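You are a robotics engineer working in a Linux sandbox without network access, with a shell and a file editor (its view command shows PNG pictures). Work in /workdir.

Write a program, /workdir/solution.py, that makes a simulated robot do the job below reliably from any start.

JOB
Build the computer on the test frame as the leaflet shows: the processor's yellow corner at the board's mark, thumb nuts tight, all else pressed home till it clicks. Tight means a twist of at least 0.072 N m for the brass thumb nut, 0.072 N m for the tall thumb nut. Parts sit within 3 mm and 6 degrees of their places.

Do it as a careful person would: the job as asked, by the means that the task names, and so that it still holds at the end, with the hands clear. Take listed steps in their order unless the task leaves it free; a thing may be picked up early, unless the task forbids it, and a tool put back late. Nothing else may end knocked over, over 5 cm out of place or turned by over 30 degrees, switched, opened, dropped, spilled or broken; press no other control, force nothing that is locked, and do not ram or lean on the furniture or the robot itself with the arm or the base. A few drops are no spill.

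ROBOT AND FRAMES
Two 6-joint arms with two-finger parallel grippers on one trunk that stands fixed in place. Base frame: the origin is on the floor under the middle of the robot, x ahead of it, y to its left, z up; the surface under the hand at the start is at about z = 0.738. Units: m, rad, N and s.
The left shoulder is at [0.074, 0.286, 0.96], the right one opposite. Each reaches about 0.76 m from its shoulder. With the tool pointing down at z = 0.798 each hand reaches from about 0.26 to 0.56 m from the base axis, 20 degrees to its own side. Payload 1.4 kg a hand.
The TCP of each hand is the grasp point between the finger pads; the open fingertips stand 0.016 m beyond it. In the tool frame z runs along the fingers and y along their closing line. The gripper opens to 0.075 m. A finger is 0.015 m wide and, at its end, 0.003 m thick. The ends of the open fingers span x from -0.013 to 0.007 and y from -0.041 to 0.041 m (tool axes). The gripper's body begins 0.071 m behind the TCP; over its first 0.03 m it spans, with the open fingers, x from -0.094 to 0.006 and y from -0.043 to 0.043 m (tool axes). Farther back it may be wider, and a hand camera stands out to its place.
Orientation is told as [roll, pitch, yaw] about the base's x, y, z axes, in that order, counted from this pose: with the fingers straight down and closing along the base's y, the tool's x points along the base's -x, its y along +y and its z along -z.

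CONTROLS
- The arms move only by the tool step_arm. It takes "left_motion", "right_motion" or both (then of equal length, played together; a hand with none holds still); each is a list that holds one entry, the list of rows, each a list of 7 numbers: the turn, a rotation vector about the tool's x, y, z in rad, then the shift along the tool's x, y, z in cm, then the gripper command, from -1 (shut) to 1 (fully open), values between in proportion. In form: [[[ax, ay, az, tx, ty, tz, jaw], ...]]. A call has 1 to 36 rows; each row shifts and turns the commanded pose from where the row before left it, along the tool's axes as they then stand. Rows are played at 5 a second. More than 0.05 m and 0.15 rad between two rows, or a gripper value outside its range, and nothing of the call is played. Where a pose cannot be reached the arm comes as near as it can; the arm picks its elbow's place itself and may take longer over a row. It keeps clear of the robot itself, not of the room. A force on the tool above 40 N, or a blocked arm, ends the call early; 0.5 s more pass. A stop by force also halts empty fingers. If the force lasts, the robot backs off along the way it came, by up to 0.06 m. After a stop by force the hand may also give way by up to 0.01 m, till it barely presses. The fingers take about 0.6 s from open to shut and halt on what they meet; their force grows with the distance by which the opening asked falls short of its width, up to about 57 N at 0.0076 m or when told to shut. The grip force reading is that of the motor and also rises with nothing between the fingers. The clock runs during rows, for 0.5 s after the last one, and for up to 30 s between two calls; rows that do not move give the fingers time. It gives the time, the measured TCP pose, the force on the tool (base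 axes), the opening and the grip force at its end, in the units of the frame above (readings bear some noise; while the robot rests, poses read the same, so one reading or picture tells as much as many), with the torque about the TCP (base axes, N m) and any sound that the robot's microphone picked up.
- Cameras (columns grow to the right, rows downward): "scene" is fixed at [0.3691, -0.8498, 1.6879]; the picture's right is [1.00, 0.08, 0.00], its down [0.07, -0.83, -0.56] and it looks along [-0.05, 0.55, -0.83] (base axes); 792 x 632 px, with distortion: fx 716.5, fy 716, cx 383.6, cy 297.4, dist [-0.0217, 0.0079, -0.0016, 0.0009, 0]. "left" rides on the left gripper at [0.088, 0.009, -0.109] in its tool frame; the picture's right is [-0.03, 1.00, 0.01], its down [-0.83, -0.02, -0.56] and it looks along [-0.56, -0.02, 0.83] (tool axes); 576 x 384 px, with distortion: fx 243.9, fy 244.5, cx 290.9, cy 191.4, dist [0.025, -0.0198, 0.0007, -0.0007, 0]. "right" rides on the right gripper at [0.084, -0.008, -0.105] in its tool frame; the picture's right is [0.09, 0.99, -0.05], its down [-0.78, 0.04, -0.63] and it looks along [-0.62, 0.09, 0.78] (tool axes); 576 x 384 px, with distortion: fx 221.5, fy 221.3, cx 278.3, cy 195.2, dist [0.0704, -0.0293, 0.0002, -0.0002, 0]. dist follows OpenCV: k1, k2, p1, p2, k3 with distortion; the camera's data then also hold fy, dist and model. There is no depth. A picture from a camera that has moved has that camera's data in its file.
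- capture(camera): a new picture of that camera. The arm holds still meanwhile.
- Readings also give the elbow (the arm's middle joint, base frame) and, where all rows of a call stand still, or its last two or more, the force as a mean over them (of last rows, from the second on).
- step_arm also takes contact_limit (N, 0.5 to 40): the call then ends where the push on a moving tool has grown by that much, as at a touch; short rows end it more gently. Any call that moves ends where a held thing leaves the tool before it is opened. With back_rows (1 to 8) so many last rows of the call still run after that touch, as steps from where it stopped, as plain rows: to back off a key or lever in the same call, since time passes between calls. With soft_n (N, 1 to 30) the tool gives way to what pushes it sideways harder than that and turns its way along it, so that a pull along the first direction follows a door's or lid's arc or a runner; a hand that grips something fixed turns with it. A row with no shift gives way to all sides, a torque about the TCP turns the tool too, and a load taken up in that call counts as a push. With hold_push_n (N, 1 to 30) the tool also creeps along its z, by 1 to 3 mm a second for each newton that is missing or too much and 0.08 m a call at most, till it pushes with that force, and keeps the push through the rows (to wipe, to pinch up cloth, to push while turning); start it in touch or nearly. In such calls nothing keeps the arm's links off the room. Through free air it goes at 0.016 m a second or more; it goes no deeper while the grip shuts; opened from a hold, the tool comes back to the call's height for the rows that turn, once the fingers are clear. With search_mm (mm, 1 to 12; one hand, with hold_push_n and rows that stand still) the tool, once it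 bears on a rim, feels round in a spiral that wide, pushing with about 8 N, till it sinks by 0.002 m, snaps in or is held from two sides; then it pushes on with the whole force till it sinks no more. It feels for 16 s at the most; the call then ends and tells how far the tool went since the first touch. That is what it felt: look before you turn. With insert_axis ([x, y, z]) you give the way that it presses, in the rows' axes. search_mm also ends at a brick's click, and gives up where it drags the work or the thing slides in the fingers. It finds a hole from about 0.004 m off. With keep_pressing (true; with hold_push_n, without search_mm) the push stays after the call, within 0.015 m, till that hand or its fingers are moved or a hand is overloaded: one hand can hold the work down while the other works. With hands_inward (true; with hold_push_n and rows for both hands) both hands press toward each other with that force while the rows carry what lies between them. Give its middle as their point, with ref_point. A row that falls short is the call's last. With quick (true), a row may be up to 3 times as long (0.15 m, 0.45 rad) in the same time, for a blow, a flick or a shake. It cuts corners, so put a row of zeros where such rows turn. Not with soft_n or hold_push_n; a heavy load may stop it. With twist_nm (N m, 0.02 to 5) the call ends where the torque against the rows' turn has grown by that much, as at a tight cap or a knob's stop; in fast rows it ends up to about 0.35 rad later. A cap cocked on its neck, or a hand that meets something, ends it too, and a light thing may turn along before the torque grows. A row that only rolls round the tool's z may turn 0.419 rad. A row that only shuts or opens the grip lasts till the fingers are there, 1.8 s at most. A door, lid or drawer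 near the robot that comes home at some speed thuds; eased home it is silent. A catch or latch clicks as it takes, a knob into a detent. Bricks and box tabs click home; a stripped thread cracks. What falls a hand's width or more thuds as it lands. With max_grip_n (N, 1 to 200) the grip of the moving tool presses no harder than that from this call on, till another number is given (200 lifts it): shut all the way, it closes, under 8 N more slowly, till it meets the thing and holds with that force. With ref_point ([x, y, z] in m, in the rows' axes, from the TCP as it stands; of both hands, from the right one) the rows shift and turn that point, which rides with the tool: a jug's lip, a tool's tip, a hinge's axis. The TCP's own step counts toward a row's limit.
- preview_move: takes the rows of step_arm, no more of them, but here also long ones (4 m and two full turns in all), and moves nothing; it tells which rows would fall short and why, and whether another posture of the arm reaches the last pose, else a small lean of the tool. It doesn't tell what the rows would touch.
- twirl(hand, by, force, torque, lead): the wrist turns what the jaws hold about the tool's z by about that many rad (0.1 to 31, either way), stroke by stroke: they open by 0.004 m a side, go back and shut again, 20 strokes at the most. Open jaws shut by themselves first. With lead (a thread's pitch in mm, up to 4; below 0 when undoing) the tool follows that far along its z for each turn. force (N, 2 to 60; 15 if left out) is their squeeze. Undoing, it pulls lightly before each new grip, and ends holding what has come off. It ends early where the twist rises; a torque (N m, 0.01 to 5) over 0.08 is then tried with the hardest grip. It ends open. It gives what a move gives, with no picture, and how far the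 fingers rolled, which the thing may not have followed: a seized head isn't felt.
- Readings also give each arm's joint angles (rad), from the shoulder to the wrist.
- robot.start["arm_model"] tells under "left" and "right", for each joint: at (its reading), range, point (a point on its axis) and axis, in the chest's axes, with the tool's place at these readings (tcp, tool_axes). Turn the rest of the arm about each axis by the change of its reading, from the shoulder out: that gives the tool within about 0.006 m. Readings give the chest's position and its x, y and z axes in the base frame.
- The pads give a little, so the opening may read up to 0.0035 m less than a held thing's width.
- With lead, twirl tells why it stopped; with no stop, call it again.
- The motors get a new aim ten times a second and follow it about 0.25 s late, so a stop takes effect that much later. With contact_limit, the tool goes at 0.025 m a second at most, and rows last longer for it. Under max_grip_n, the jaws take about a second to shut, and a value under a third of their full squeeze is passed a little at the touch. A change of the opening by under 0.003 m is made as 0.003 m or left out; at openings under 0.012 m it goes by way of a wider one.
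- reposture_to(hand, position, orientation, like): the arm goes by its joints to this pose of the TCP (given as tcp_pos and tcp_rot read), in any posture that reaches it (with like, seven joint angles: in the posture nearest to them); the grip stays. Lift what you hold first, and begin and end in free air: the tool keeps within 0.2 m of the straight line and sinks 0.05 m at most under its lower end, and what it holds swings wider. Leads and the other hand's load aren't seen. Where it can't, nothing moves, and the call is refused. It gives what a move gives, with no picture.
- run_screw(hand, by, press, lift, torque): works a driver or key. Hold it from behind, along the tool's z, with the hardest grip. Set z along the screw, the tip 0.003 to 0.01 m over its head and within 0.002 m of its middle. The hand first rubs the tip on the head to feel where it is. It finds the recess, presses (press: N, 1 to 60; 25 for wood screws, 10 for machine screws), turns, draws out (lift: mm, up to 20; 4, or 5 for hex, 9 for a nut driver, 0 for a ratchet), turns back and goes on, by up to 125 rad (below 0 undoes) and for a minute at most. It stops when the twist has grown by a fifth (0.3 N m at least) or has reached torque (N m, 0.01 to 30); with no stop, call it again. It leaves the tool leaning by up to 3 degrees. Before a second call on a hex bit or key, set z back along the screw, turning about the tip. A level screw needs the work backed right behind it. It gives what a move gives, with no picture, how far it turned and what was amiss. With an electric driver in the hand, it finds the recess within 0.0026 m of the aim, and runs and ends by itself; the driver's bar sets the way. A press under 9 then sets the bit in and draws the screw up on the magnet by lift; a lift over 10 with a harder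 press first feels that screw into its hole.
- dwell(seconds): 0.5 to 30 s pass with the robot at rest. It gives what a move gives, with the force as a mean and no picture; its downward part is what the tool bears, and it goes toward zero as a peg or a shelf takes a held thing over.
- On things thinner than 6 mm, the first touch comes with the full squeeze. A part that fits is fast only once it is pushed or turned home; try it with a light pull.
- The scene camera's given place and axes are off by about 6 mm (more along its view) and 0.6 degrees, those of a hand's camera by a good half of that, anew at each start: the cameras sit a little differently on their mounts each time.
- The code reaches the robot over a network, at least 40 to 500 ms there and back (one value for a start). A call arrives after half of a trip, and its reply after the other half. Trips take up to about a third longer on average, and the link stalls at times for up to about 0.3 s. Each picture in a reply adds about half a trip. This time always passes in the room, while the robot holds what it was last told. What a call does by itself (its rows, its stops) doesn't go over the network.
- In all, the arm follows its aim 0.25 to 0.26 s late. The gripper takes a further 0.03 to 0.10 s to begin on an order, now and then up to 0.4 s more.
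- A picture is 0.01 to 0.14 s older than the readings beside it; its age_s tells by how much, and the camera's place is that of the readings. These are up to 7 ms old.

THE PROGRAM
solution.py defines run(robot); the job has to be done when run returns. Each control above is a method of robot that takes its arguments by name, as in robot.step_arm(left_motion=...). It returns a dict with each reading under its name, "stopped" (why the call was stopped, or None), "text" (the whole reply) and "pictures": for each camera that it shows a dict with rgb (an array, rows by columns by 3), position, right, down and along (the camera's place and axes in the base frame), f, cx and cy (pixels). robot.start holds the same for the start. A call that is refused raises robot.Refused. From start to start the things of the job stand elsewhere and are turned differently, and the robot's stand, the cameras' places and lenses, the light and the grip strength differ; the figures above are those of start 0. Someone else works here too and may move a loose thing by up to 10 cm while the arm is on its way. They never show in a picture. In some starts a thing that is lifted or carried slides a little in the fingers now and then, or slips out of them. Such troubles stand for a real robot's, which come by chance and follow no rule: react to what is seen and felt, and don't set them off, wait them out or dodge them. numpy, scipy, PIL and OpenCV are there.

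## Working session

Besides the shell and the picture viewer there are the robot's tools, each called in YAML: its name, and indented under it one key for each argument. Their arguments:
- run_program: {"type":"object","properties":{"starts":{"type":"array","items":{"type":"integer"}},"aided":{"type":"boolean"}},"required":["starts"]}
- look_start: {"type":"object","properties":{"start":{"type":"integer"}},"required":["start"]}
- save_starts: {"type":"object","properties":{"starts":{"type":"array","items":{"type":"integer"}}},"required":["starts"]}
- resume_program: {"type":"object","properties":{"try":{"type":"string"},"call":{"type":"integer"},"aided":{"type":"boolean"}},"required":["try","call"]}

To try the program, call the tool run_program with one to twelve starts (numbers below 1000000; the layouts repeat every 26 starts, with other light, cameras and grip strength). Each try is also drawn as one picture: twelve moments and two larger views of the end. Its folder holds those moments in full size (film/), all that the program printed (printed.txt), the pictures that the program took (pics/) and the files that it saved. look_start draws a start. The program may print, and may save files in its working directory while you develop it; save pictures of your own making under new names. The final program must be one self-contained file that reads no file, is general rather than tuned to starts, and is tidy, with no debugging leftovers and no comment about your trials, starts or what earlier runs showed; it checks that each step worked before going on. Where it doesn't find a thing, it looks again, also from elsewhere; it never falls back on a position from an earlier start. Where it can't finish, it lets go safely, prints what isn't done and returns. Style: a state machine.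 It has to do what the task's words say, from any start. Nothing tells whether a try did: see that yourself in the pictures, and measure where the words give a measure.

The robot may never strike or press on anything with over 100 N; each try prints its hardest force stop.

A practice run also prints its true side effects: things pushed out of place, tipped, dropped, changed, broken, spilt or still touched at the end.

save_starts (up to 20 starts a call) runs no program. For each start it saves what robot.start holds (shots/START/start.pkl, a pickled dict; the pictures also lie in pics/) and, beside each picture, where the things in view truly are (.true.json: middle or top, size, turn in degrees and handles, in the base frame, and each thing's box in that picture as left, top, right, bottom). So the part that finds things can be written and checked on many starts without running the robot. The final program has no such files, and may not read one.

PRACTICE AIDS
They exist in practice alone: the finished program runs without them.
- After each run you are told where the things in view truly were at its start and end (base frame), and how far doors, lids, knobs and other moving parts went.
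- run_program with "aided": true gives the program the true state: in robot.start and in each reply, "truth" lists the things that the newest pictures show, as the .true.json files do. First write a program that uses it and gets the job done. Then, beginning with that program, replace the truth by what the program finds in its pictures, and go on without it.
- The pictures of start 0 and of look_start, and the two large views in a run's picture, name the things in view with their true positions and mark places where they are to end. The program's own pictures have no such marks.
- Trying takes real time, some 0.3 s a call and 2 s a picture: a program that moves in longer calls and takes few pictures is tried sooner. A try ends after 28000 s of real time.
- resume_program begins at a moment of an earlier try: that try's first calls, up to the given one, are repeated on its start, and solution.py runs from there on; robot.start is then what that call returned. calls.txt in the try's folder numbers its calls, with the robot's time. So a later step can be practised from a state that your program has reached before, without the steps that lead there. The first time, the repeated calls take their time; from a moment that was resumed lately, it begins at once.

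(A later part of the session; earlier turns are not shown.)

```bash
cd /workdir && wc -l src/* && cat src/m_machine.py
```

```text
   106 src/a_geometry.py
   133 src/b_solids.py
   222 src/c_parts.py
   358 src/d_vision.py
    63 src/e_kinematics.py
   118 src/f_estimate.py
   237 src/g_arm.py
   187 src/h_world.py
   161 src/i_motion.py
   270 src/j_transfer.py
   148 src/k_finding.py
   508 src/l_handling.py
   210 src/m_machine.py
  2721 total


# ---------------------------------------------------------------------------------------------
# The job, as a state machine
# ---------------------------------------------------------------------------------------------

# The leaflet's steps: the part, what it goes on, and where (mm at full size).
STEPS = [(BOARD, FRAME, (0, 0, 25.2)),
         *[(BRASS_NUT, BOARD, (x, y, 1.6)) for x, y in STUDS],
         (PROCESSOR, BOARD, (-5, 12, 4.5)),
         (STORAGE, BOARD, (68.5, 16, 1.8)),
         (SINK, BOARD, (-5, 12, 8.9)),
         *[(TALL_NUT, BOARD, (x, y, 15.4)) for x, y in POSTS],
         (FAN, SINK, (0, 0, 30.3)),
         (GUARD, FAN, (0, 0, 8.6)),
         (MEMORY, BOARD, (0, -36, 2.6)),
         (MEMORY, BOARD, (0, -60, 2.6)),
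         (STICK, BOARD, (0, -78, 2.5)),
         (CARD, BOARD, (-73, 2, 1.8))]

# Hand poses for the first look round: bearing outward from the shoulder, distance, lean, side tilt and roll.
SURVEY = [(55, 0.24, -10, 0, 0), (38, 0.40, 8, 0, -20), (20, 0.28, -8, 0, -100), (15, 0.32, -8, -12, -30), (10, 0.40, 12, 10, 20),
          (-20, 0.28, -8, 0, 100), (-20, 0.25, -10, 12, 25), (-15, 0.40, 10, -10, -20), (-42, 0.40, 8, 0, 15), (-45, 0.33, -5, 0, 0)]
PATIENCE = 10


def look_over_table(world):
    views = []
    for arm in world.arms:
        park(world, world.other(arm))
        arm.jaws, outward = 0.06, np.sign(SHOULDER[arm.hand][1])
        for bearing, distance, lean, side, roll in SURVEY:
            travel(world, arm, shift(SHOULDER[arm.hand]) @ turn(2, outward * bearing * DEG) @ shift((distance, 0, -0.01))
                   @ turn(1, -lean * DEG) @ turn(0, side * DEG) @ turn(2, roll * DEG) @ DOWN)
            views.append(world.look(arm))
    return views


class State(enum.Enum):
    SURVEY = "survey"
    CHOOSE = "choose"
    FIND = "find"
    PLAN = "plan"
    TAKE = "take"
    SET_DOWN = "set_down"
    HAND_OVER = "hand_over"
    INSERT = "insert"
    PRESS = "press"
    TIGHTEN = "tighten"
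    CHECK = "check"
    RECOVER = "recover"
    FINISH = "finish"
    DONE = "done"


class Builder:
    """Each state is a method that does its work and returns the next state."""

    def __init__(self, robot):
        self.world = World(robot, KIT)
        self.seats = [Seat(self.world, *step) for step in STEPS]
        self.seat, self.thing, self.leg, self.arm = self.seats[0], None, None, None

    def step(self, state):
        if self.seat and self.seat.setbacks > PATIENCE:
            state = State.FINISH
        try:
            return getattr(self, state.value)()
        except Setback as setback:
            print(f"{state.value}: {setback}")
            self.seat.setbacks += 0.3 if isinstance(setback, Moved) else 1
            if state in (State.TAKE, State.INSERT, State.HAND_OVER) and not isinstance(setback, Moved):
                self.thing.failures[self.leg.arm.hand, self.leg.grasp] += 1
            return State.PLAN if isinstance(setback, Moved) else State.RECOVER

    def survey(self):
        """Look over the whole table for all that is missing."""
        world, again = self.world, self.world.chart is not None
        views = look_over_table(world)
        for view in views:
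            world.see_fingers(view)
        discover(world, views, world.things[:7], again)
        discover(world, views, world.of_kind(TRAY))
        world.chart = Chart(world, views)
        close = [view for tray in world.of_kind(TRAY) if tray.parent and not again for view in look_round(world, tray.middle, 0.19, 3)]
        for kinds in ([MEMORY], [STICK]):
            discover(world, close or views, world.of_kind(*kinds), again)
        for kinds in ([PROCESSOR], [BRASS_NUT, TALL_NUT]):
            discover(world, views, world.of_kind(*kinds), again)
        world.chart = Chart(world, views + close)
        return State.CHOOSE

    def choose(self):
        """Take up the next step, with the nearest part that is free for it."""
        self.seat = seat = next((seat for seat in self.seats if not seat.done), None)
        if not seat:
            return State.FINISH
        free = [thing for thing in self.world.of_kind(seat.kind) if all(other.part is not thing for other in self.seats)]
        if not seat.base.found:
            self.thing = seat.marks()[0]
            return State.FIND
        if seat.part:
            self.thing = seat.part
            return State.CHECK
        self.thing = min(free, key=lambda thing: (not thing.found, not isinstance(thing.parent, Arm), thing.hint is None and not thing.found,
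                                                  thing.found and norm(thing.middle - seat.T[:3, 3])))
        if self.thing.parent is self.world.table and seat.kind in NUTS:
            self.thing.lose()
        return State.PLAN if self.thing.found else State.FIND

    def find(self):
        """Look closely round the place where a part was last seen."""
        world, thing, views = self.world, self.thing, []
        for distance in (0.16, 0.23) if thing.hint is not None else ():
            place = np.r_[apply(thing.hint, thing.shape.middle[None])[0, :2], world.level + 0.015]
            views += look_round(world, place, distance + thing.shape.radius, 2, views)
            discover(world, views, [thing], strayed=True)
            if thing.found:
                return State.PLAN if thing.kind is self.seat.kind else State.CHOOSE
        self.seat.setbacks += 3
        return State.SURVEY

    def plan(self):
        level_roll(self.thing)
        self.seat.way = UPRIGHT
        self.leg = Route(self.world, self.thing, self.seat.T).first_leg()
        if not self.leg:
            return State.FINISH
        return self.onward() if self.thing.parent is self.leg.arm else State.TAKE

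    def onward(self):
        if self.leg.station is not None:
            return State.SET_DOWN
        return State.HAND_OVER if self.leg.taker else State.INSERT

    def take(self):
        take(self.world, self.thing, self.leg)
        return self.onward()

    def set_down(self):
        set_down(self.world, self.thing, self.leg.station)
        return State.PLAN

    def hand_over(self):
        hand_over(self.world, self.thing, self.leg)
        return State.PLAN

    def insert(self):
        world, thing, seat, arm = self.world, self.thing, self.seat, self.leg.arm
        seat.way, arm.heard, self.arm = self.leg.way, "", arm
        insert(world, thing, seat)
        seat.part, seat.fast = thing, clicked(arm) if thing.kind.clicks else thing.kind not in NUTS
        let_go(world, thing, seat.base)
        return State.CHECK

    def check(self):
        """See that the part is on its seat, and go on to make it fast if it is not yet."""
        world, thing, seat = self.world, self.thing, self.seat
        if not sits(world, thing, seat, self.arm, 0 if seat.fast else 0.6 * thing.kind.mouth):
            if not (seat.fast and thing.kind.clicks and norm((thing.T - seat.T)[:3, 3]) < 4 * MM):
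                seat.part = None
                raise Setback(f"the {thing.kind.name} does not sit on its seat")
        if not seat.fast:
            return State.TIGHTEN if thing.kind in NUTS else State.PRESS
        thing.attach(seat.base, seat.placed(), spread((0.05, 0.05, 0.4), (0.6, 0.6, 0.3) if thing.kind in (BOARD, SINK) else 0.25))
        if thing.kind is BOARD:
            thing.attach(world.table)
            seat.base.attach(thing)
        seat.done = thing.seated = True
        return State.CHOOSE

    def press(self):
        self.seat.fast = press_with_fingertips(self.world, self.thing)
        self.seat.setbacks += 2
        return State.CHECK

    def tighten(self):
        stroke = stroke_for(self.world, self.thing, self.seat)
        trace('stroke', stroke[0].hand, stroke[1].lean / DEG, np.ptp(stroke[2]) / DEG)  #DBG
        self.arm = stroke[0]
        tighten(self.world, self.thing, self.seat, *stroke)
        self.seat.fast = True
        return State.CHECK

    def recover(self):
        """Get the hands clear, and see what has become of the work and of the part."""
        world, thing, work = self.world, self.thing, self.seat.marks()[0]
        for arm in sorted(world.arms, key=lambda arm: bool(world.held_by(arm))):
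            withdraw(world, arm)
        if not thing:
            return State.SURVEY
        if work.found and inspect(world, observe(world, work.middle, 0.26), work) is False:
            work.lose()
        if isinstance(thing.parent, Arm):
            thing.pose.loosen(thing.freedom())
            if not holding(thing.parent, thing) or not inspect(world, thing.parent, thing):
                discard(world, thing)
        elif thing.found and thing.kind is self.seat.kind and thing is not self.seat.part:
            thing.lose()
            return State.FIND if work.found else State.CHOOSE
        return State.CHOOSE

    def finish(self):
        return State.DONE


def run(robot):
    builder, state = Builder(robot), State.SURVEY
    while state is not State.DONE:
        state = builder.step(state)
```

```bash
cd /workdir && cat src/l_handling.py
```

```text
# ---------------------------------------------------------------------------------------------
# Taking, passing on and setting down
# ---------------------------------------------------------------------------------------------

class Moved(Setback):
    """A part lies otherwise than the plan assumed."""


def inspect(world, arm, *things):
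    """Refine the poses of things from one new picture. Tells whether the last of them was seen."""
    view = world.look(arm)
    return [world.track(view, thing) for thing in things][-1]


def landmarks(world, point, but):
    """The larger things that lie near a point."""
    near = [thing for thing in world.known([but]) if thing.parent is world.table and thing.kind is not CARRIER
            and thing.shape.radius > 0.025 and norm(thing.middle - point) < 0.16 + thing.shape.radius]
    return sorted(near, key=lambda thing: norm(thing.middle - point) - thing.shape.radius)[:3]


def observe(world, point, distance, earlier=(), steepness=0.85, thing=None):
    """Bring the camera of an empty hand to bear on a point, from another direction than the earlier ones."""
    def preference(directions):
        return 4 * abs(directions[:, 2] + steepness) + sum(2 * np.exp(-norm(directions - old) ** 2 / 0.15) for old in earlier)

    options = [(*vantage(world, arm, point, distance, preference, thing), arm) for arm in world.arms if not world.held_by(arm)]
    _, T, arm = min(options, key=lambda option: option[0])
    if T is None:
        raise Setback("no place to look from")
    go(world, arm, T)
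    return arm


def witnesses(world, thing):
    """Bring the other hand's camera to bear on a held part, across the view of the hand that holds it, if it can be done."""
    def preference(directions):
        return 3 * abs(directions[:, 2] + 0.5) + 4 * (directions @ own_view) ** 2

    point, other = thing.T[:3, 3], world.other(thing.parent)
    own_view = unit(point - thing.parent.camera().T[:3, 3])
    _, T = vantage(world, other, point, 0.14 + 0.6 * thing.shape.radius, preference, thing)
    if T is None:
        return []
    try:
        travel(world, other, T)
    except Setback:
        withdraw(world, other)
        return []
    return [other]


def look_round(world, point, distance, count, earlier=()):
    """Pictures of a place from several new directions."""
    views = []
    for _ in range(count):
        directions = [unit(point - view.arm.camera().T[:3, 3]) for view in [*earlier, *views]]
        views.append(world.look(observe(world, point, distance, directions)))
        for thing in landmarks(world, point, None):
            world.track(views[-1], thing)
    return views


def level_roll(thing):
    """Give a round part that lies on its side axes of which one is level."""
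    x, y, z = thing.T[2, :3]
    if len(thing.kind.turns) > 4 and abs(z) < 0.7 and not isinstance(thing.parent, Arm):
        thing.relabel(turn(2, np.arctan2(y, x)))


def holding(arm, thing):
    return -4.5 * MM < arm.opening - thing.grasp.width * thing.world.size < 2.5 * MM


def close_on(world, arm, thing, grasp):
    """Shut the jaws, which square and centre the part between them."""
    arm.relax()
    arm.grip(0, thing.kind.squeeze)
    thing.grasp = grasp
    if not holding(arm, thing):
        arm.grip(0, thing.kind.squeeze)
    if not holding(arm, thing):
        raise Setback(f"the jaws stopped at {arm.opening / MM:.1f} mm on the {thing.kind.name}")
    closing = arm.T[:3, 1]
    along = unit(np.cross(closing, UP if thing.parent is not world.other(arm) else arm.T[:3, 2]))
    jaws = pose(np.c_[along, closing, np.cross(along, closing)], apply(arm.T, grasp.bite[None])[0])
    thing.attach(arm, covariance=thing.play(jaws, (1.5, 0.7 + thing.kind.wobble / 2, 3), (0.5, 2, 0.3)))
    arm.weight, arm.load_middle = thing.kind.weight, apply(thing.pose.T, thing.shape.middle[None])[0]
    square, thing.looks = thing.pose.placed() @ grasp.tool(world.size) @ shift(grasp.bite), 0
    world.belief.update(square.J[::2], -to_twist(square.T)[::2], np.diag(np.array([0.015, 0.015, 0.4 * MM]) ** -2))


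def advance(world, arm, thing, aim, retreat):
    """Bring the open jaws round a part, looking on the way. retreat(T, distance) gives the line of approach."""
    for distance in (0.02, 0):
        if arm.room(aim()) < 0.012:
            raise Moved(f"the {thing.kind.name} is out of this grasp's reach")
        arm.line(retreat(aim(), distance), 0.008)
        arm.settle(retreat(aim(), distance), 1.2, 2.5, 3)
        inspect(world, arm, *thing.chain())
    arm.settle(arm.unswung(aim(), aim()[:3, 3]), 1, 0.7, 4)


def check_hold(world, arm, thing):
    if not holding(arm, thing) or inspect(world, arm, thing) is False:
        raise Setback(f"the {thing.kind.name} does not sit in the fingers as it should")


def seize(world, thing, leg):
    """Take hold of a part where it lies."""
    def aim():
        return thing.T @ leg.turned @ leg.grasp.tool(world.size) @ leg.misfit

    arm, planned = leg.arm, aim()
    arm.jaws = gape(world, leg.grasp, norm(to_twist(leg.misfit)[:3]))
    go(world, arm, backed_off(planned, 0.045))
    if inspect(world, arm, *landmarks(world, thing.middle, thing), thing) is False:
        raise Setback(f"the {thing.kind.name} is not where it was")
    level_roll(thing)
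    change = to_twist(inverse(planned) @ aim())
    if norm(change[:3]) > 0.12 or norm(change[3:]) > 0.008:
        raise Moved(f"the {thing.kind.name} lies otherwise than was thought")
    advance(world, arm, thing, aim, backed_off)
    tool = leg.grasp.tool(world.size)
    thing.relabel(leg.turned @ tool @ leg.misfit @ inverse(tool))
    close_on(world, arm, thing, leg.grasp)
    inspect(world, arm, thing)


def work_loose(world, thing, holder):
    """Rock a held part out of its slot, and see that its holder does not come up with it."""
    arm, start, steps = thing.parent, thing.T, np.arange(1, 25)
    for swing in (3, 5, 7):
        rocking = shift(np.outer(steps, 0.5 * MM * UP)) @ start @ turn(0, swing * DEG * np.sin(steps * np.pi / 3))
        arm.follow(arm.nearest(rocking @ inverse(thing.pose.T)), free=False)
        view, doubt = world.look(arm), holder.freedom() + spread(0.4, 0.7)
        stays, rises = (search(view, holder.shape, inverse(view.arm.camera().T) @ T, doubt, world.bodies(view, [holder])).quality
                        for T in (holder.T, thing.T @ inverse(start) @ holder.T))
        trace('loose', stays * 100, rises * 100, (thing.T - start)[2, 3] * 1e3)  #DBG
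        if stays >= rises:
            return
        arm.line(start @ inverse(thing.pose.T), 0.002, free=False)
    let_go(world, thing, holder)
    raise Setback(f"the {thing.kind.name} sticks in the {holder.kind.name}")


def take(world, thing, leg):
    """Pick a part up."""
    arm, holder = leg.arm, thing.parent
    seize(world, thing, leg)
    if holder in world.of_kind(TRAY):
        work_loose(world, thing, holder)
    arm.line(lifted(arm, arm.T, arm.T[2, 3] + 0.03), 0.006)
    check_hold(world, arm, thing)
    trace('held', (apply(inverse(thing.pose.T), leg.grasp.bite[None])[0] - leg.grasp.point * world.size) @ thing.T[:3, :3].T * 1e3, 'c%.0f' % thing.certainty)  #DBG


def let_go(world, thing, support):
    """Open the jaws and draw the hand back."""
    arm = thing.parent
    arm.relax()
    thing.attach(support, covariance=thing.play(shift(thing.middle), 1.5, 1))
    if support is world.table and angle_from_up(thing.T[:3, 2]) < 0.2:
        lying = thing.pose.placed()
        world.belief.update(lying.J[:2], np.array([-lying.T[2, 1], lying.T[2, 0]]), np.eye(2) / (thing.kind.wobble * DEG) ** 2)
    arm.grip(gape(world, thing.grasp))
    arm.follow([*straight(arm.T, backed_off(arm.T, 0.012), 0.005), backed_off(arm.T, 0.024), backed_off(arm.T)])


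def slide(world, thing, leg):
    """Slide a thing along the table, with all that it carries."""
    arm = leg.arm
    seize(world, thing, leg)
    arm.weight = 0.0
    try:
        arm.haul(leg.station @ inverse(thing.pose.T), unit((leg.station - thing.T)[:3, 3]) * 2 * thing.kind.weight)
    except Setback:
        thing.attach(world.table)
        raise
    let_go(world, thing, world.table)
    thing.pose.loosen(thing.freedom())
    if not inspect(world, arm, thing):
        raise Setback(f"the {thing.kind.name} did not slide as it should")


def withdraw(world, arm):
    """After a mishap: note if a part has been dropped, and back off from all that is close."""
    thing = world.held_by(arm)
    arm.grip(arm.jaws, arm.squeeze)
    if thing and arm.opening < 0.5 * MM:
        thing.lose()
    if not world.held_by(arm) and not arm.jaws:
        arm.grip(arm.opening + 0.01)
    clutter, balls = Clutter.around(world, arm), load_balls(world, arm)
    if clutter.gap(arm.T, balls) < 0.02:
        ways = np.array([arm.T, backed_off(arm.T), arm.T @ shift((0, 0, -0.05)), lifted(arm, arm.T, arm.T[2, 3] + 0.035)])
        ways = ways[3:] if world.held_by(arm) else ways
        arm.line(ways[np.argmax(clutter.gap(ways, balls, 0.05) - (arm.room(ways) < 0))], 0.008, free=False)
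    if arm.stopped:
        arm.resync()


def discard(world, thing):
    """Lay a part on a free bit of table, as flat as may be, however it sits in the fingers."""
    arm, spots = thing.parent, free_spots(world, thing)
    hands = np.array([*turn(1, np.pi - np.array([0, 0.35, 0.7])), *thing.kind.rests @ inverse(thing.pose.T)])
    hands = (yaws(12)[:, None] @ hands).reshape(-1, 4, 4)
    balls, middles = load_balls(world, arm), apply(hands @ thing.pose.T, thing.shape.middle[None])[:, 0]
    heights = middles[:, 2] - (apply(hands, balls[:, :3])[..., 2] - balls[:, 3]).min(1)
    hands = (shift(spots)[:, None] @ shift(np.outer(heights - 0.008, UP) - middles) @ hands).reshape(-1, 4, 4)
    costs = 300 * np.tile(heights, len(spots)) + norm(arm.angles(hands) - arm.q)
    usable = np.flatnonzero(np.minimum(arm.room(hands), arm.room(raised(hands, 0.04))) > 0.05)
    usable = usable[Clutter.around(world, but=[thing]).gap(raised(hands[usable], 0.01), balls) > 0.008]
    if not len(usable):
        raise Setback(f"no room to lay the {thing.kind.name} down")
    hand = hands[usable[costs[usable].argmin()]]
    go(world, arm, raised(hand, 0.04))
    arm.line(hand, 0.005, free=False)
    thing.lose()
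    arm.grip(arm.opening + 0.015)
    arm.line(backed_off(hand, 0.05), 0.008)


def carry(world, thing, T):
    """Bring a held part to a pose."""
    arm, hand = thing.parent, T @ inverse(thing.pose.T)
    if arm.room(hand) < 0.008:
        raise Moved(f"the {thing.kind.name} cannot be brought there as it sits in the fingers")
    go(world, arm, hand)


def set_down(world, thing, station):
    arm = thing.parent
    carry(world, thing, raised(station, 0.022))
    inspect(world, arm, *landmarks(world, thing.middle, thing), thing)
    hand = station @ inverse(thing.pose.T)
    arm.line(raised(hand, 0.005), 0.008)
    arm.settle(raised(hand, 0.005), 1.5, 3, 2)
    arm.line(raised(hand, -0.001), 0.002, free=False)
    push(thing, station, 2.5)
    let_go(world, thing, world.table)
    if not inspect(world, arm, thing):
        raise Setback(f"the {thing.kind.name} did not stay where it was set down")


def hand_over(world, thing, leg):
    """Pass a part to the other hand."""
    def aim():
        return thing.T @ leg.taker.tool(world.size)

    def retreat(T, distance):
        return T @ shift((0, 0, -distance))

    giver, taker = leg.arm, world.other(leg.arm)
    carry(world, thing, leg.meeting)
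    check_hold(world, giver, thing)
    taker.jaws = gape(world, leg.taker) + 0.004
    travel(world, taker, retreat(aim(), ARMS_LENGTH))
    if not inspect(world, taker, thing):
        raise Setback(f"the {taker.hand} hand does not see the {thing.kind.name}")
    taker.line(retreat(aim(), 0.04))
    inspect(world, taker, thing)
    advance(world, taker, thing, aim, retreat)
    close_on(world, taker, thing, leg.taker)
    giver.grip(gape(world, leg.grasp) + 0.004)
    giver.follow([*straight(giver.T, retreat(giver.T, 0.02), 0.007), retreat(giver.T, 0.04), retreat(giver.T, ARMS_LENGTH)])
    check_hold(world, taker, thing)
    inspect(world, giver, thing)


# ---------------------------------------------------------------------------------------------
# Fitting, pressing and tightening
# ---------------------------------------------------------------------------------------------

PECKS = [np.array([np.cos(2.4 * k), np.sin(2.4 * k), 0]) * 0.45 * MM * max(k - 5, 0) ** 0.5 * bool(k % 5) for k in range(28)]
TIGHT, LEAST_TURNS, MOST_TURNS = 0.11, 7, 11


class Seat:
    """Where a part belongs, on another thing."""

    def __init__(self, world, kind, base, place):
        self.world, self.kind, self.base, self.place = world, kind, world.of_kind(base)[0], place
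        self.part, self.way, self.fast, self.done, self.setbacks, self.wound = None, UPRIGHT, False, False, 0, 0.0

    def placed(self):
        return self.base.placed() @ self.world.sized(self.place) @ self.way

    @property
    def T(self):
        return self.placed().T

    def marks(self):
        """The things by which the seat is located. The first carries the others."""
        return list(dict.fromkeys(self.base.chain() + self.world.of_kind(FRAME)))


def height_above(thing, T):
    return (inverse(T) @ thing.T)[2, 3]


def bear_down(arm, hand, point, force):
    """With the hand straight above or below a pose, push down at a point until it sinks no more."""
    for _ in range(5):
        height = arm.T[2, 3]
        arm.exert(raised(hand, height - hand[2, 3]), -force * UP, point)
        if arm.T[2, 3] > height - 0.4 * MM:
            return


def push(thing, T, force):
    bear_down(thing.parent, T @ inverse(thing.pose.T), T[:3, 3], force)


def peck(arm, hand, point):
    """Lift the hand a little, bring it down at a pose, and push lightly."""
    if arm.T[2, 3] < hand[2, 3] - 0.002:
        arm.line(raised(arm.T, hand[2, 3] + 0.003 - arm.T[2, 3]), 0.003, free=False)
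    hand = arm.unswung(hand, point)
    way = [*arm.nodded(arm.T, [max(hand[2, 3] + 0.004 - arm.T[2, 3], 0)]), *arm.nodded(hand, np.array([5, 5, 3, 1, -0.5, -2]) * MM)]
    arm.exert(way[-1], -1.5 * UP, point, way)
    bear_down(arm, hand, point, 4)


def overhang(thing):
    """How far the fingertips reach below a held part."""
    return -apply(inverse(thing.pose.T), np.array([(-6.5, 0, END), (6.5, 0, END)]) * MM)[:, 2].min()


def insert(world, thing, seat):
    """Guide a held part into its seat, feeling round for it if it lands on the rim, and press it home."""
    def aim(height, offset=0.0):
        return shift(offset + height * UP) @ seat.T @ inverse(thing.pose.T)

    def sight():
        for eye in eyes:
            view = world.look(eye)
            shown = [world.track(view, one) for one in [*seat.marks(), thing]][:-1]
            logged(world, eye, [*seat.marks(), thing])  #DBG
            if eye is arm and False in shown and True not in shown:
                raise Setback(f"the {seat.marks()[0].kind.name} does not show where it was")
        if not holding(arm, thing) or arm.room(np.array([aim(0), aim(mouth + 0.003)])).min() < 0.008:
            raise Setback(f"the {thing.kind.name} has slid too far in the fingers")
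        return (thing.T - seat.T)[:3, 3]

    arm, mouth, drift = thing.parent, thing.kind.mouth * world.size, np.zeros(3)
    eyes, hover = [arm], mouth + 0.005 + 0.02 * thing.shape.radius
    carry(world, thing, raised(seat.T, mouth + 0.016))
    sight()
    arm.line(aim(hover), 0.002)
    arm.settle(aim(hover), 3, 4, 3)
    sight()
    for count, spot in enumerate(PECKS):
        peck(arm, aim(mouth, spot + drift), seat.T[:3, 3])
        eyes += witnesses(world, thing) if count == 2 else []
        miss = sight()
        trace('peck', *spot[:2] * 1e3, to_twist(inverse(seat.T) @ thing.T) * 1e3)  #DBG
        likely = miss[2] < mouth - 1.2 * MM or (count % 3 == 2 and norm(miss[:2]) < 0.8 * MM)
        if thing.kind.clicks and likely and norm(miss[:2]) < 2.5 * MM and norm(thing.grasp.point[:2]) < 0.03:
            arm.grip(0)
            press(arm, arm.T, seat.T[:3, 3])
            miss = sight()
        if clicked(arm) or (miss[2] < max(mouth - 2.5 * MM, 1.3 * MM) and norm(miss[:2]) < 2.5 * MM):
            return
        if miss[2] < overhang(thing) + 1 * MM and norm(miss[:2]) < 0.7 * MM:
            return
        drift = np.clip(drift + 0.4 * (spot - miss) * (1, 1, 0), -2 * MM, 2 * MM)
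    raise Setback(f"the {thing.kind.name} does not go into its seat")


def clicked(arm):
    return "snap" in arm.heard or "click" in arm.heard


def press(arm, hand, point):
    """With the hand about a pose, press down on a point, harder and harder. Tells whether it clicked."""
    start = arm.T[2, 3]
    for force in np.unique(np.minimum((9, 15, 20, 24, 27, 30, 33), arm.strength(hand, point))):
        if clicked(arm) or norm(arm.reply[arm.hand + "_force"]) > 35 or arm.T[2, 3] < min(start, hand[2, 3]) - 0.005:
            break
        bear_down(arm, hand, point, force)
        trace('press', force, (arm.T - hand)[:3, 3] * 1e3, arm.reply[arm.hand + "_force"])  #DBG
    bear_down(arm, hand, point, 2)
    return clicked(arm)


def press_home(world, thing):
    """Press on the middle of a part that stands in the mouth of its seat, with the fingertips or with the jaws shut on
    it. Returns the arm that did it."""
    def aim():
        return thing.T @ leg.turned @ leg.grasp.tool(world.size)

    grips, base = Grips(world, thing, thing.kind.presses), thing.parent
    costs, ways = grips.at(thing.T)
    for a, g in np.argwhere(np.isfinite(costs)):
        costs[a, g] += 0.4 * max(30 - world.arms[a].strength(thing.T @ ways[a, g] @ grips.tools[g], thing.middle), 0)
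    if not np.isfinite(costs.min()):
        raise Setback(f"no fingertip reaches the top of the {thing.kind.name}")
    a, g = np.unravel_index(costs.argmin(), costs.shape)
    arm, leg = world.arms[a], Leg(world.arms[a], grips.grasps[g], ways[a, g])
    trace('presser', 'LR'[a], leg.grasp.lean / DEG, leg.grasp.width * 1e3, costs.min())  #DBG
    arm.jaws, arm.heard = 0.001, ""
    thing.failures[arm.hand, leg.grasp] += 1
    if leg.grasp.width:
        seize(world, thing, leg)
        arm.grip(0)
        press(arm, arm.T, thing.middle)
        let_go(world, thing, base)
        thing.relabel(inverse(leg.turned))
        return arm
    go(world, arm, raised(aim(), 0.022))
    inspect(world, arm, *thing.chain())
    arm.line(raised(aim(), 0.003), 0.006)
    arm.settle(raised(aim(), 0.003), 0.7, 1.5)
    arm.line(raised(aim(), -0.002), 0.0015, free=False)
    press(arm, aim(), apply(aim(), leg.grasp.bite[None])[0])
    arm.line(raised(aim(), 0.022), 0.008)
    return arm


def sits(world, thing, seat, arm, aside, above):
    """Whether a part is seen at its seat, within so many millimetres: from where a hand is, or else from elsewhere."""
    directions = []
    for attempt in range(3):
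        arm = observe(world, thing.middle, 0.16, directions, 0.65, thing) if attempt else arm
        directions.append(unit(thing.middle - arm.camera().T[:3, 3]))
        seen = inspect(world, arm, *seat.marks(), thing)
        miss = to_twist(inverse(seat.T) @ thing.T)
        trace('sits', miss * 1e3)  #DBG
        tilt = angle_from_up(thing.T[:3, 2]) if thing.kind in NUTS else norm(miss[:3])
        if seen and norm(miss[3:5]) < aside * MM and miss[5] < above * MM and tilt < aside * (0.01 + 0.4 * MM / thing.shape.radius):
            return True
    return False


def stroke_for(world, nut, seat):
    """The arm and grasp that can turn a nut farthest at a time, and the angles that the stroke goes through."""
    grips, angles = Grips(world, nut), np.arange(360, -360, -10) * DEG
    hands = (raised(seat.T, 0.001) @ turn(2, angles[:36]))[:, None] @ grips.tools
    costs = np.tile(grips.by_clearance(hands, grips.by_reach(hands), grips.clutter), (2, 1, 1))
    best, best_merit = None, 0
    for a, g in np.argwhere(np.isfinite(costs).sum(0) > 8):
        arm, grasp = world.arms[a], grips.grasps[g]
        jumps = abs(np.diff(arm.angles(np.tile(hands[:, g], (2, 1, 1))), axis=0, prepend=0)).max(1)
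        good = (costs[:, a, g] < grasp.cost + grasp.lean ** 2 + 1.4) & (jumps < 0.35)
        for run in np.split(np.arange(72), np.flatnonzero(~good)):
            run = run[1:][:21]
            merit = (len(run) - 2) / (1 + costs[run, a, g].mean()) if len(run) > 4 else 0
            if merit > best_merit:
                best, best_merit = (arm, grasp, angles[run]), merit
    return best


def twist_borne(arm, leads):
    """The twist about the upright that best explains how much more the commands lead the joints."""
    J = adjoint(pose(arm.T[:3, :3], -0.01 * arm.T[:3, 2])) @ jacobian(arm.hand, arm.q)
    likely = np.diag([0.1, 0.1, 1, 5, 5, 5]) ** 2
    return -(likely @ J @ np.linalg.solve(J.T @ likely @ J + np.diag(0.5 * arm.band(arm.q) * STIFFNESS) ** 2, leads * STIFFNESS))[2]


def tighten(world, nut, seat, arm, grasp, angles):
    """Run a nut down its stud, stroke by stroke, until the pads slip on it. Tells whether it bears enough twist."""
    def hand(angle):
        return raised(seat.T, (1.5 if arm.jaws else -0.5) * MM) @ turn(2, angle) @ grasp.tool(world.size)

    def sweep(start, end):
        arm.follow(hand(np.linspace(start, end, int(abs(end - start) / 0.23) + 2)), free=False, quick=True)

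    def leads(opening):
        """Mean lead of the commands in small steps over one facet of the nut's head."""
        readings = []
        arm.grip(opening)
        for step in (9, 18, 27, 36):
            arm.follow([hand(trial - step * DEG)], free=False)
            readings.append(arm.lead())
        arm.grip(wide)
        sweep(trial - 36 * DEG, trial)
        return np.mean(readings, 0)

    first, last, trial, twist = angles[0], angles[-1], angles.mean() + 18 * DEG, 0.0
    arm.jaws = wide = gape(world, grasp)
    go(world, arm, backed_off(hand(first)))
    inspect(world, arm, *seat.marks(), nut)
    advance(world, arm, seat.base, lambda: hand(first), backed_off)
    nut.attach(seat.base, seat.placed() @ shift(UP * MM), spread(1, (0.5, 0.5, 1.5)))
    while True:
        for _ in range(round(4.5 / (first - last))):
            arm.grip(0)
            if arm.opening < 0.006:
                raise Setback(f"the jaws missed the {nut.kind.name}")
            sweep(first, last)
            seat.wound += (first - last) / (2 * np.pi)
            arm.grip(wide)
            sweep(last, first)
        if seat.wound > LEAST_TURNS:
            sweep(first, trial)
            idle = leads(wide)
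            twist = twist_borne(arm, leads(0) - idle)
            trace('twist %.1f %.3f' % (seat.wound, twist))  #DBG
            if twist > TIGHT or seat.wound > MOST_TURNS:
                break
            sweep(trial, first)
        inspect(world, arm, *seat.marks())
        arm.settle(hand(first), 1.5, 1.5, 2)
    arm.line(backed_off(arm.T), 0.008)
    return twist > TIGHT
```

```bash
cd /workdir && cat src/c_parts.py
```

```text
# ---------------------------------------------------------------------------------------------
# The kit: how each part looks (mm at full size, standing as it is built in) and how it is held
# ---------------------------------------------------------------------------------------------

CORNERS = [(-1, -1), (1, -1), (1, 1), (-1, 1)]
STUDS = [(-78, -78), (78, -78), (78, 78), (-78, 56)]
POSTS = [(-50, 12), (40, 12)]


def frame_solids():
    solids = [box(105, 99.5, (8.1, 13.2), "slate"), box(45, (89.2, 97.3), film(13.2), "yellow")]
    for (x, y), (a, b) in zip(STUDS, CORNERS):
        solids += [rod(x, y, 3.6, (13.2, 25.2), "brass"), rod(x, y, (1.5, 1.1), (25.2, 35.5), "steel", 6),
                   rod(90 * a, 85 * b, 9, (0, 8.1), "black", 8)]
    return solids


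def board_solids():
    solids = [box(85, 85, (0, 1.6), "green"),
              box(44.8, (63.5, 85), (1.6, 31.2), "mirror"), box(44.8, (63.5, 85), film(31.2), "steel"),
              box(about(-5, 23.4), about(12, 23.4), (1.6, 4.5), "white"),
              box(about(-5, 17), about(12, 17), film(4.5), "gold"),
              prism([(-37, -20), (-28, -20), (-37, -11)], film(1.6), "yellow"),
              box(about(68.5, 2.8), about(16, 15), (1.6, 6.3), "white"),
              box(about(-73, 3.7), about(2, 23.2), (1.6, 8.4), "white"),
              box(about(-73, 1), about(2, 20.5), film(8.4), "black"),
              box(7.8, about(-78, 4), (1.6, 13.3), "mirror"), box(7.8, about(-78, 4), film(13.3), "steel"),
              box(6.3, about(-78, 2.5), film(13.3, 2), "mirror")]
    solids += [box(68.3, about(y, 3.8), (1.6, 8.3), "black") for y in (-36, -60)]
    solids += [rod(-4.3 + 10.55 * k, 52.1, 2.6, (1.6, 7.5), "steel", 8) for k in range(-3, 4)]
    for x, y in POSTS:
        solids += [rod(x, y, 4, (1.6, 12.5), "black"), rod(x, y, 1.5, (12.5, 24.5), "steel", 6)]
    for a, b in CORNERS:
        solids += [box((-5 + a * 13.1, -5 + a * 23.4), (12 + b * 20.6, 12 + b * 23.4), (4.5, 7.1), "white"),
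                   box((-5 + a * 20.6, -5 + a * 23.4), (12 + b * 13.1, 12 + b * 20.6), (4.5, 7.1), "white")]
    return solids


def nut_solids(length, material):
    return [rod(0, 0, 5.8, (0, 1.7), material), rod(0, 0, 4.15, (1.7, length - 11), material),
            rod(0, 0, 6.5, (length - 11, length), material), rod(0, 0, 1.7, (-0.02, length + 0.02), "shade", 8)]


def processor_solids():
    return [box(20, 20, (0, 1.6), "green"), box(16.85, 16.85, (1.6, 4.3), "mirror"),
            box(16.85, 16.85, film(4.3), "steel"),
            prism([(-15.8, -15.8), (-7, -15.8), (-15.8, -7)], film(4.3, 2), "yellow")]


def storage_solids():
    solids = [box(6.35, 16.6, (0, 4.8), "black"), box(11, 30, (4.8, 6.5), "green"), box(11, 28, (6.5, 8.3), "copper")]
    return solids + [box(about(5 * k, 1), 28, (8.3, 14.5), "copper") for k in range(-2, 3)]


def sink_solids():
    solids = [box(19, 19, (0, 7), "steel"), box(30.3, 30, (7, 30.3), "mirror"), box(30.3, 30, film(30.3), "fins")]
    solids += [rod(25 * a, 25 * b, (1.6, 1), (30.3, 36), "steel", 6) for a, b in CORNERS]
    for a in (-1, 1):
        solids += [box((19 * a, 53 * a), 7.8, (4.8, 6.4), "steel"), rod(45 * a, 0, 2.1, film(6.4), "shade", 8)]
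    return solids


def fan_solids():
    return [box(30, 30, (0, 14), "black"), rod(0, 0, 27, film(14), "blades", 16), rod(0, 0, 11, film(14, 2), "orange")]


def guard_solids():
    solids = [box(30, 30, (5.4, 10), "white"), box(26.5, 26.5, film(10), "shade"),
              box(1, 26.5, film(10, 10), "white"), box(26.5, 1, film(10, 10), "white")]
    for k, radius in enumerate((26, 20, 13.5, 7)):
        solids += [rod(0, 0, radius + 1, film(10, 2 * k + 2), "white", 20),
                   rod(0, 0, radius - 1, film(10, 2 * k + 3), "shade", 20)]
    for a, b in CORNERS:
        solids += [box((20.5 * a, 26.5 * a), (20.5 * b, 26.5 * b), film(10, 10), "white"),
                   rod(25 * a, 25 * b, (0.9, 1.5), (0, 5.4), "white", 6)]
    return solids


def memory_solids():
    return [box(66.7, 0.6, (0, 29.6), "green"), box(64, 3.45, (7, 31.5), "red"),
            box((-65, 7), 0.62, (0.3, 3.5), "gold"), box((10, 65), 0.62, (0.3, 3.5), "gold"),
            box((-58, -19.5), (-3.47, -3.45), (10, 26.5), "white")]


def card_solids():
    solids = [box(0.7, 34, (7.1, 46.2), "blue"), box(3.85, (-16, 6.4), (20.2, 42), "black"),
              box(5.9, (17.3, 34.9), (14.2, 30.1), "steel")]
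    for start, end in ((-20, -10.2), (-7.8, 20)):
        solids += [box(0.7, (start, end), (0, 7.1), "blue"), box(0.72, (start + 1, end - 1), (0.6, 4.1), "gold")]
    return solids


def stick_solids():
    return [box(6, 2.25, (0, 11), "steel"), box(8.05, 3.85, (11, 43), "yellow")]


def tray_solids():
    return [box(78, 49.3, (0, 3.5), "grey"), box(70.5, about(39.7, 4.5), (3.5, 9), "grey"),
            box(70.5, about(6.7, 4.5), (3.5, 9), "grey"), box(about(-34, 25), about(-31.3, 4), (3.5, 9), "grey"),
            box(about(42.5, 8.5), about(-31.3, 5.2), (3.5, 12.3), "grey")]


def carrier_solids():
    return [rod(0, 0, 28, (0, 2.6), "black"), rod(0, 0, 16, (2.6, 11.1), "black")]


def finger_solids(opening):
    rings = [(14, -4.4, 6.6, 0, 2.5), (0, -16, 7.3, -0.1, 4.6), (-14, -28, 7.3, 0.6, 7.2), (-43, -70, 6.6, 4, 20)]
    solids = []
    for side in (-1, 1):
        corners = [[(x, side * (opening / MM / 2 + y), z) for x, y in ((x0, y0), (x1, y0), (x1, y1), (x0, y1))]
                   for z, x0, x1, y0, y1 in rings]
        solids += [Solid(a, b, "finger") for a, b in zip(corners, corners[1:])]
    return solids


def palm_solids(opening):
    """Roughly, what else of a hand may hide things."""
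    half = opening / MM / 2
    roots = [box((-90, 8), (side * (half - 1), side * (half + 28)), (-75, -39), "finger") for side in (-1, 1)]
    return roots + [box((-98, 8), 46, (-210, -58), "finger")]


class Grasp:
    """The jaws close on a point of the part. bite is where that point lies in the tool's axes: toward the corner
    of the fingertips that is lowest as the part is taken, standing or lying."""

    def __init__(self, point, closing, width, depth, lean, cost, lying):
        self.point, self.width, self.lean, self.cost = np.array(point) * MM, width * MM, lean, cost
        tipping = lean - lying * np.copysign(np.pi / 2, lean)
        self.bite = np.array([np.clip(2.7 * tipping, -1, 1) * (depth - 3) / 2 * (depth >= TIP) - 0.5, 0, depth]) * MM
        self.hand = closing @ turn(1, np.pi - lean) @ shift(-self.bite)

    def tool(self, scale):
        return shift(self.point * scale) @ self.hand


def pinch(points, closings, width, depth, leans=range(-60, 61, 10), cost=0.0, lying=False):
    """Grasps from either side. A lean above zero lowers the camera; the first point is the best."""
    return [Grasp(point, closing @ side, width, depth, lean * DEG, cost + norm(np.subtract(point, points[0])) / 25, lying)
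            for point in points for closing in closings for side in yaws(2) for lean in leans]


UPRIGHT, OVERTURNED = np.eye(4), turn(0, np.pi)
ON_X_FACES = [turn(1, -np.pi / 2), turn(1, np.pi / 2)]
ON_Y_FACES = [turn(0, -np.pi / 2), turn(0, np.pi / 2)]
ALONG_X, ALONG_Y, ALONG_Z = [turn(2, np.pi / 2)], [np.eye(4)], [turn(0, np.pi / 2)]
ACROSS_Z = [turn(2, np.pi / 2) @ turn(0, np.pi / 2)]
DEEP, MIDWAY, TIP, VERY_TIP, END = 4, 10, 12, 14, 16
ALL_ROUND, FINE = range(-140, 141, 10), range(-55, 56, 5)


class Kind:
    """A sort of part.

    turns: in how many ways round it fits its seat. lookalikes: turns about its middle that hardly change its
    outline. rests: how it is laid out; tumbles: how else it may lie after a fall; stable: the numbers of those
    of both in which it may be set down. perch: how high its holder keeps it (mm); wobble: how far it may tilt
    as it lies (degrees). squeeze: grip force (N). mouth: how far above its seat it meets its guides (mm).
    handed: whether it is thin and may pass from hand to hand. weight: in N, where it makes an arm sag.
    """

    def __init__(self, name, solids, grasps=(), turns=1, lookalikes=(), rests=(UPRIGHT,), tumbles=(), stable=(0,),
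                 perch=0.0, wobble=0.5, squeeze=30, mouth=0.0, clicks=True, handed=False, weight=0.0):
        self.name, self.shape, self.grasps, self.stable = name, Shape(solids), list(grasps), stable
        self.turns, self.rests, self.usual_rests = yaws(turns), np.array([*rests, *tumbles]), len(rests)
        self.lookalikes = shift(self.shape.middle) @ np.array([UPRIGHT, *lookalikes]) @ shift(-self.shape.middle)
        self.perch, self.wobble, self.squeeze, self.mouth = perch * MM, wobble, squeeze, mouth * MM
        self.clicks, self.handed, self.weight = clicks, handed, weight
        self.presses = pinch([(0, 0, self.shape.high[2] / MM)], yaws(24)[:12], 0, END, range(-30, 61, 10), 3 * handed)
        self.presses += [grasp for grasp in self.grasps if handed and norm(grasp.point[:2]) < 0.01]


def nut_kind(name, length, material):
    head = [(0, 0, length - 5.5)]
    grasps = (pinch(head, ALONG_Y, 12.8, MIDWAY, range(-30, 31, 10)) + pinch(head, ALONG_Y, 12.8, TIP, range(-135, 136, 5), 0.2, True)
              + pinch([(0, 0, length / 2)], ALONG_Z, length, TIP, [0], 0.6))
    return Kind(name, nut_solids(length, material), grasps, turns=24, lookalikes=[OVERTURNED],
                rests=[ON_X_FACES[0], UPRIGHT], tumbles=[OVERTURNED], stable=(0, 1), wobble=1.5, squeeze=20, mouth=9,
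                clicks=False)


FRAME = Kind("test frame", frame_solids(), lookalikes=yaws(4)[1:], wobble=0.05)
BOARD = Kind("mainboard", board_solids(),
             pinch([(x, 74.2, 21) for x in (0, -30, 30)], ALONG_Y, 21.5, DEEP)
             + pinch([(x, -36, 6) for x in (0, -30, 30, -55, 55)], ALONG_Y, 7.6, TIP, cost=1.5)
             + [grasp for x, y in POSTS for grasp in pinch([(x, y, 8.5)], yaws(16)[:8], 8, MIDWAY, cost=2)],
             wobble=0.05, squeeze=57, mouth=10.3, clicks=False, weight=2.6)
BRASS_NUT = nut_kind("brass thumb nut", 20, "brass")
TALL_NUT = nut_kind("tall thumb nut", 36, "black")
PROCESSOR = Kind("processor", processor_solids(), pinch([(x, 0, 1.4) for x in (0, -8, 8)], ALONG_Y, 40, VERY_TIP)
                 + pinch([(0, y, 1.4) for y in (0, -8, 8)], ALONG_X, 40, VERY_TIP),
                 lookalikes=yaws(4)[1:], perch=11.2, squeeze=15, mouth=2.6, clicks=False)
STORAGE = Kind("storage module", storage_solids(), pinch([(0, y, 10.5) for y in (0, -20, 20)], ALONG_X, 22, MIDWAY)
               + pinch([(0, 0, 10)], ALONG_Y, 60, MIDWAY, cost=0.5), turns=2, mouth=4.5)
SINK = Kind("heat sink", sink_solids(), pinch([(0, 0, 22)], ALONG_X + ALONG_Y, 60.4, DEEP)
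            + [grasp for way in yaws(4)[:2] for x in (-22, 22)
               for grasp in pinch(apply(way, [(x, 0, 23)]), [way], 60.4, MIDWAY, FINE, 1)],
            turns=2, squeeze=40, mouth=10.8, clicks=False, weight=1.0)
FAN = Kind("cooling fan", fan_solids(), pinch([(x, 0, 8.5) for x in (0, -12, 12, -24, 24)], ALONG_Y, 60, MIDWAY, FINE),
           turns=4, mouth=5.7)
GUARD = Kind("fan guard", guard_solids(), pinch([(x, 0, 8) for x in (0, -12, 12, -24, 24)], ALONG_Y, 60, VERY_TIP, FINE),
             turns=4, squeeze=20, mouth=5.4)
MEMORY = Kind("memory module", memory_solids(), pinch([(x, 0, 23) for x in (0, -25, 25)], ALONG_Y, 6.9, DEEP)
              + pinch([(x, 0, 25) for x in (0, -45, 45, -58, 58)], ALONG_Y, 6.9, MIDWAY, range(-65, 66, 10), 0.2)
              + [grasp for x in (-48, 48) for grasp in pinch([(x, 0, 15.7)], ACROSS_Z, 31.5, VERY_TIP, ALL_ROUND, 3, True)],
              lookalikes=yaws(2)[1:], tumbles=ON_Y_FACES, stable=(), perch=3.5, squeeze=40, mouth=6, handed=True)
STICK = Kind("boot stick", stick_solids(), pinch([(0, 0, 33)], ALONG_Y, 7.7, DEEP) + pinch([(0, 0, 33)], ALONG_X, 16.1, DEEP)
             + pinch([(0, 0, z) for z in (37, 14)], ALONG_X, 16.1, VERY_TIP, ALL_ROUND, 0.5, True),
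             turns=2, tumbles=ON_Y_FACES[:1], stable=(0, 1), perch=3.5, mouth=10, handed=True)
CARD = Kind("network card", card_solids(), pinch([(0, -4, 34)], ALONG_X, 7.7, DEEP) + pinch([(0, -5, 36)], ALONG_X, 7.7, MIDWAY, cost=0.2)
            + [grasp for x in (-4, 4) for grasp in pinch([(x, 26.1, 22.1)], ALONG_Y + ALONG_Z, 16.8, VERY_TIP, ALL_ROUND, 1, True)],
            lookalikes=[turn(1, np.pi)], rests=ON_X_FACES, stable=(0, 1), wobble=5, mouth=6.5, handed=True)
TRAY = Kind("slotted stand", tray_solids(), pinch([(-34, -31.3, 6.8)], ALONG_X, 50, VERY_TIP, FINE)
            + pinch([(-34, -31.3, 6.8)], ALONG_Y, 8, VERY_TIP, cost=0.5) + pinch([(42.5, -31.3, 8)], ALONG_X, 17, VERY_TIP, FINE, 1),
            lookalikes=yaws(2)[1:], wobble=0.05, squeeze=40)
CARRIER = Kind("chip carrier", carrier_solids())
NUTS = (BRASS_NUT, TALL_NUT)
KIT = [FRAME, BOARD, GUARD, CARD, FAN, STORAGE, SINK, TRAY, MEMORY, MEMORY, STICK, PROCESSOR, CARRIER,
       *[BRASS_NUT] * 4, *[TALL_NUT] * 2]
```

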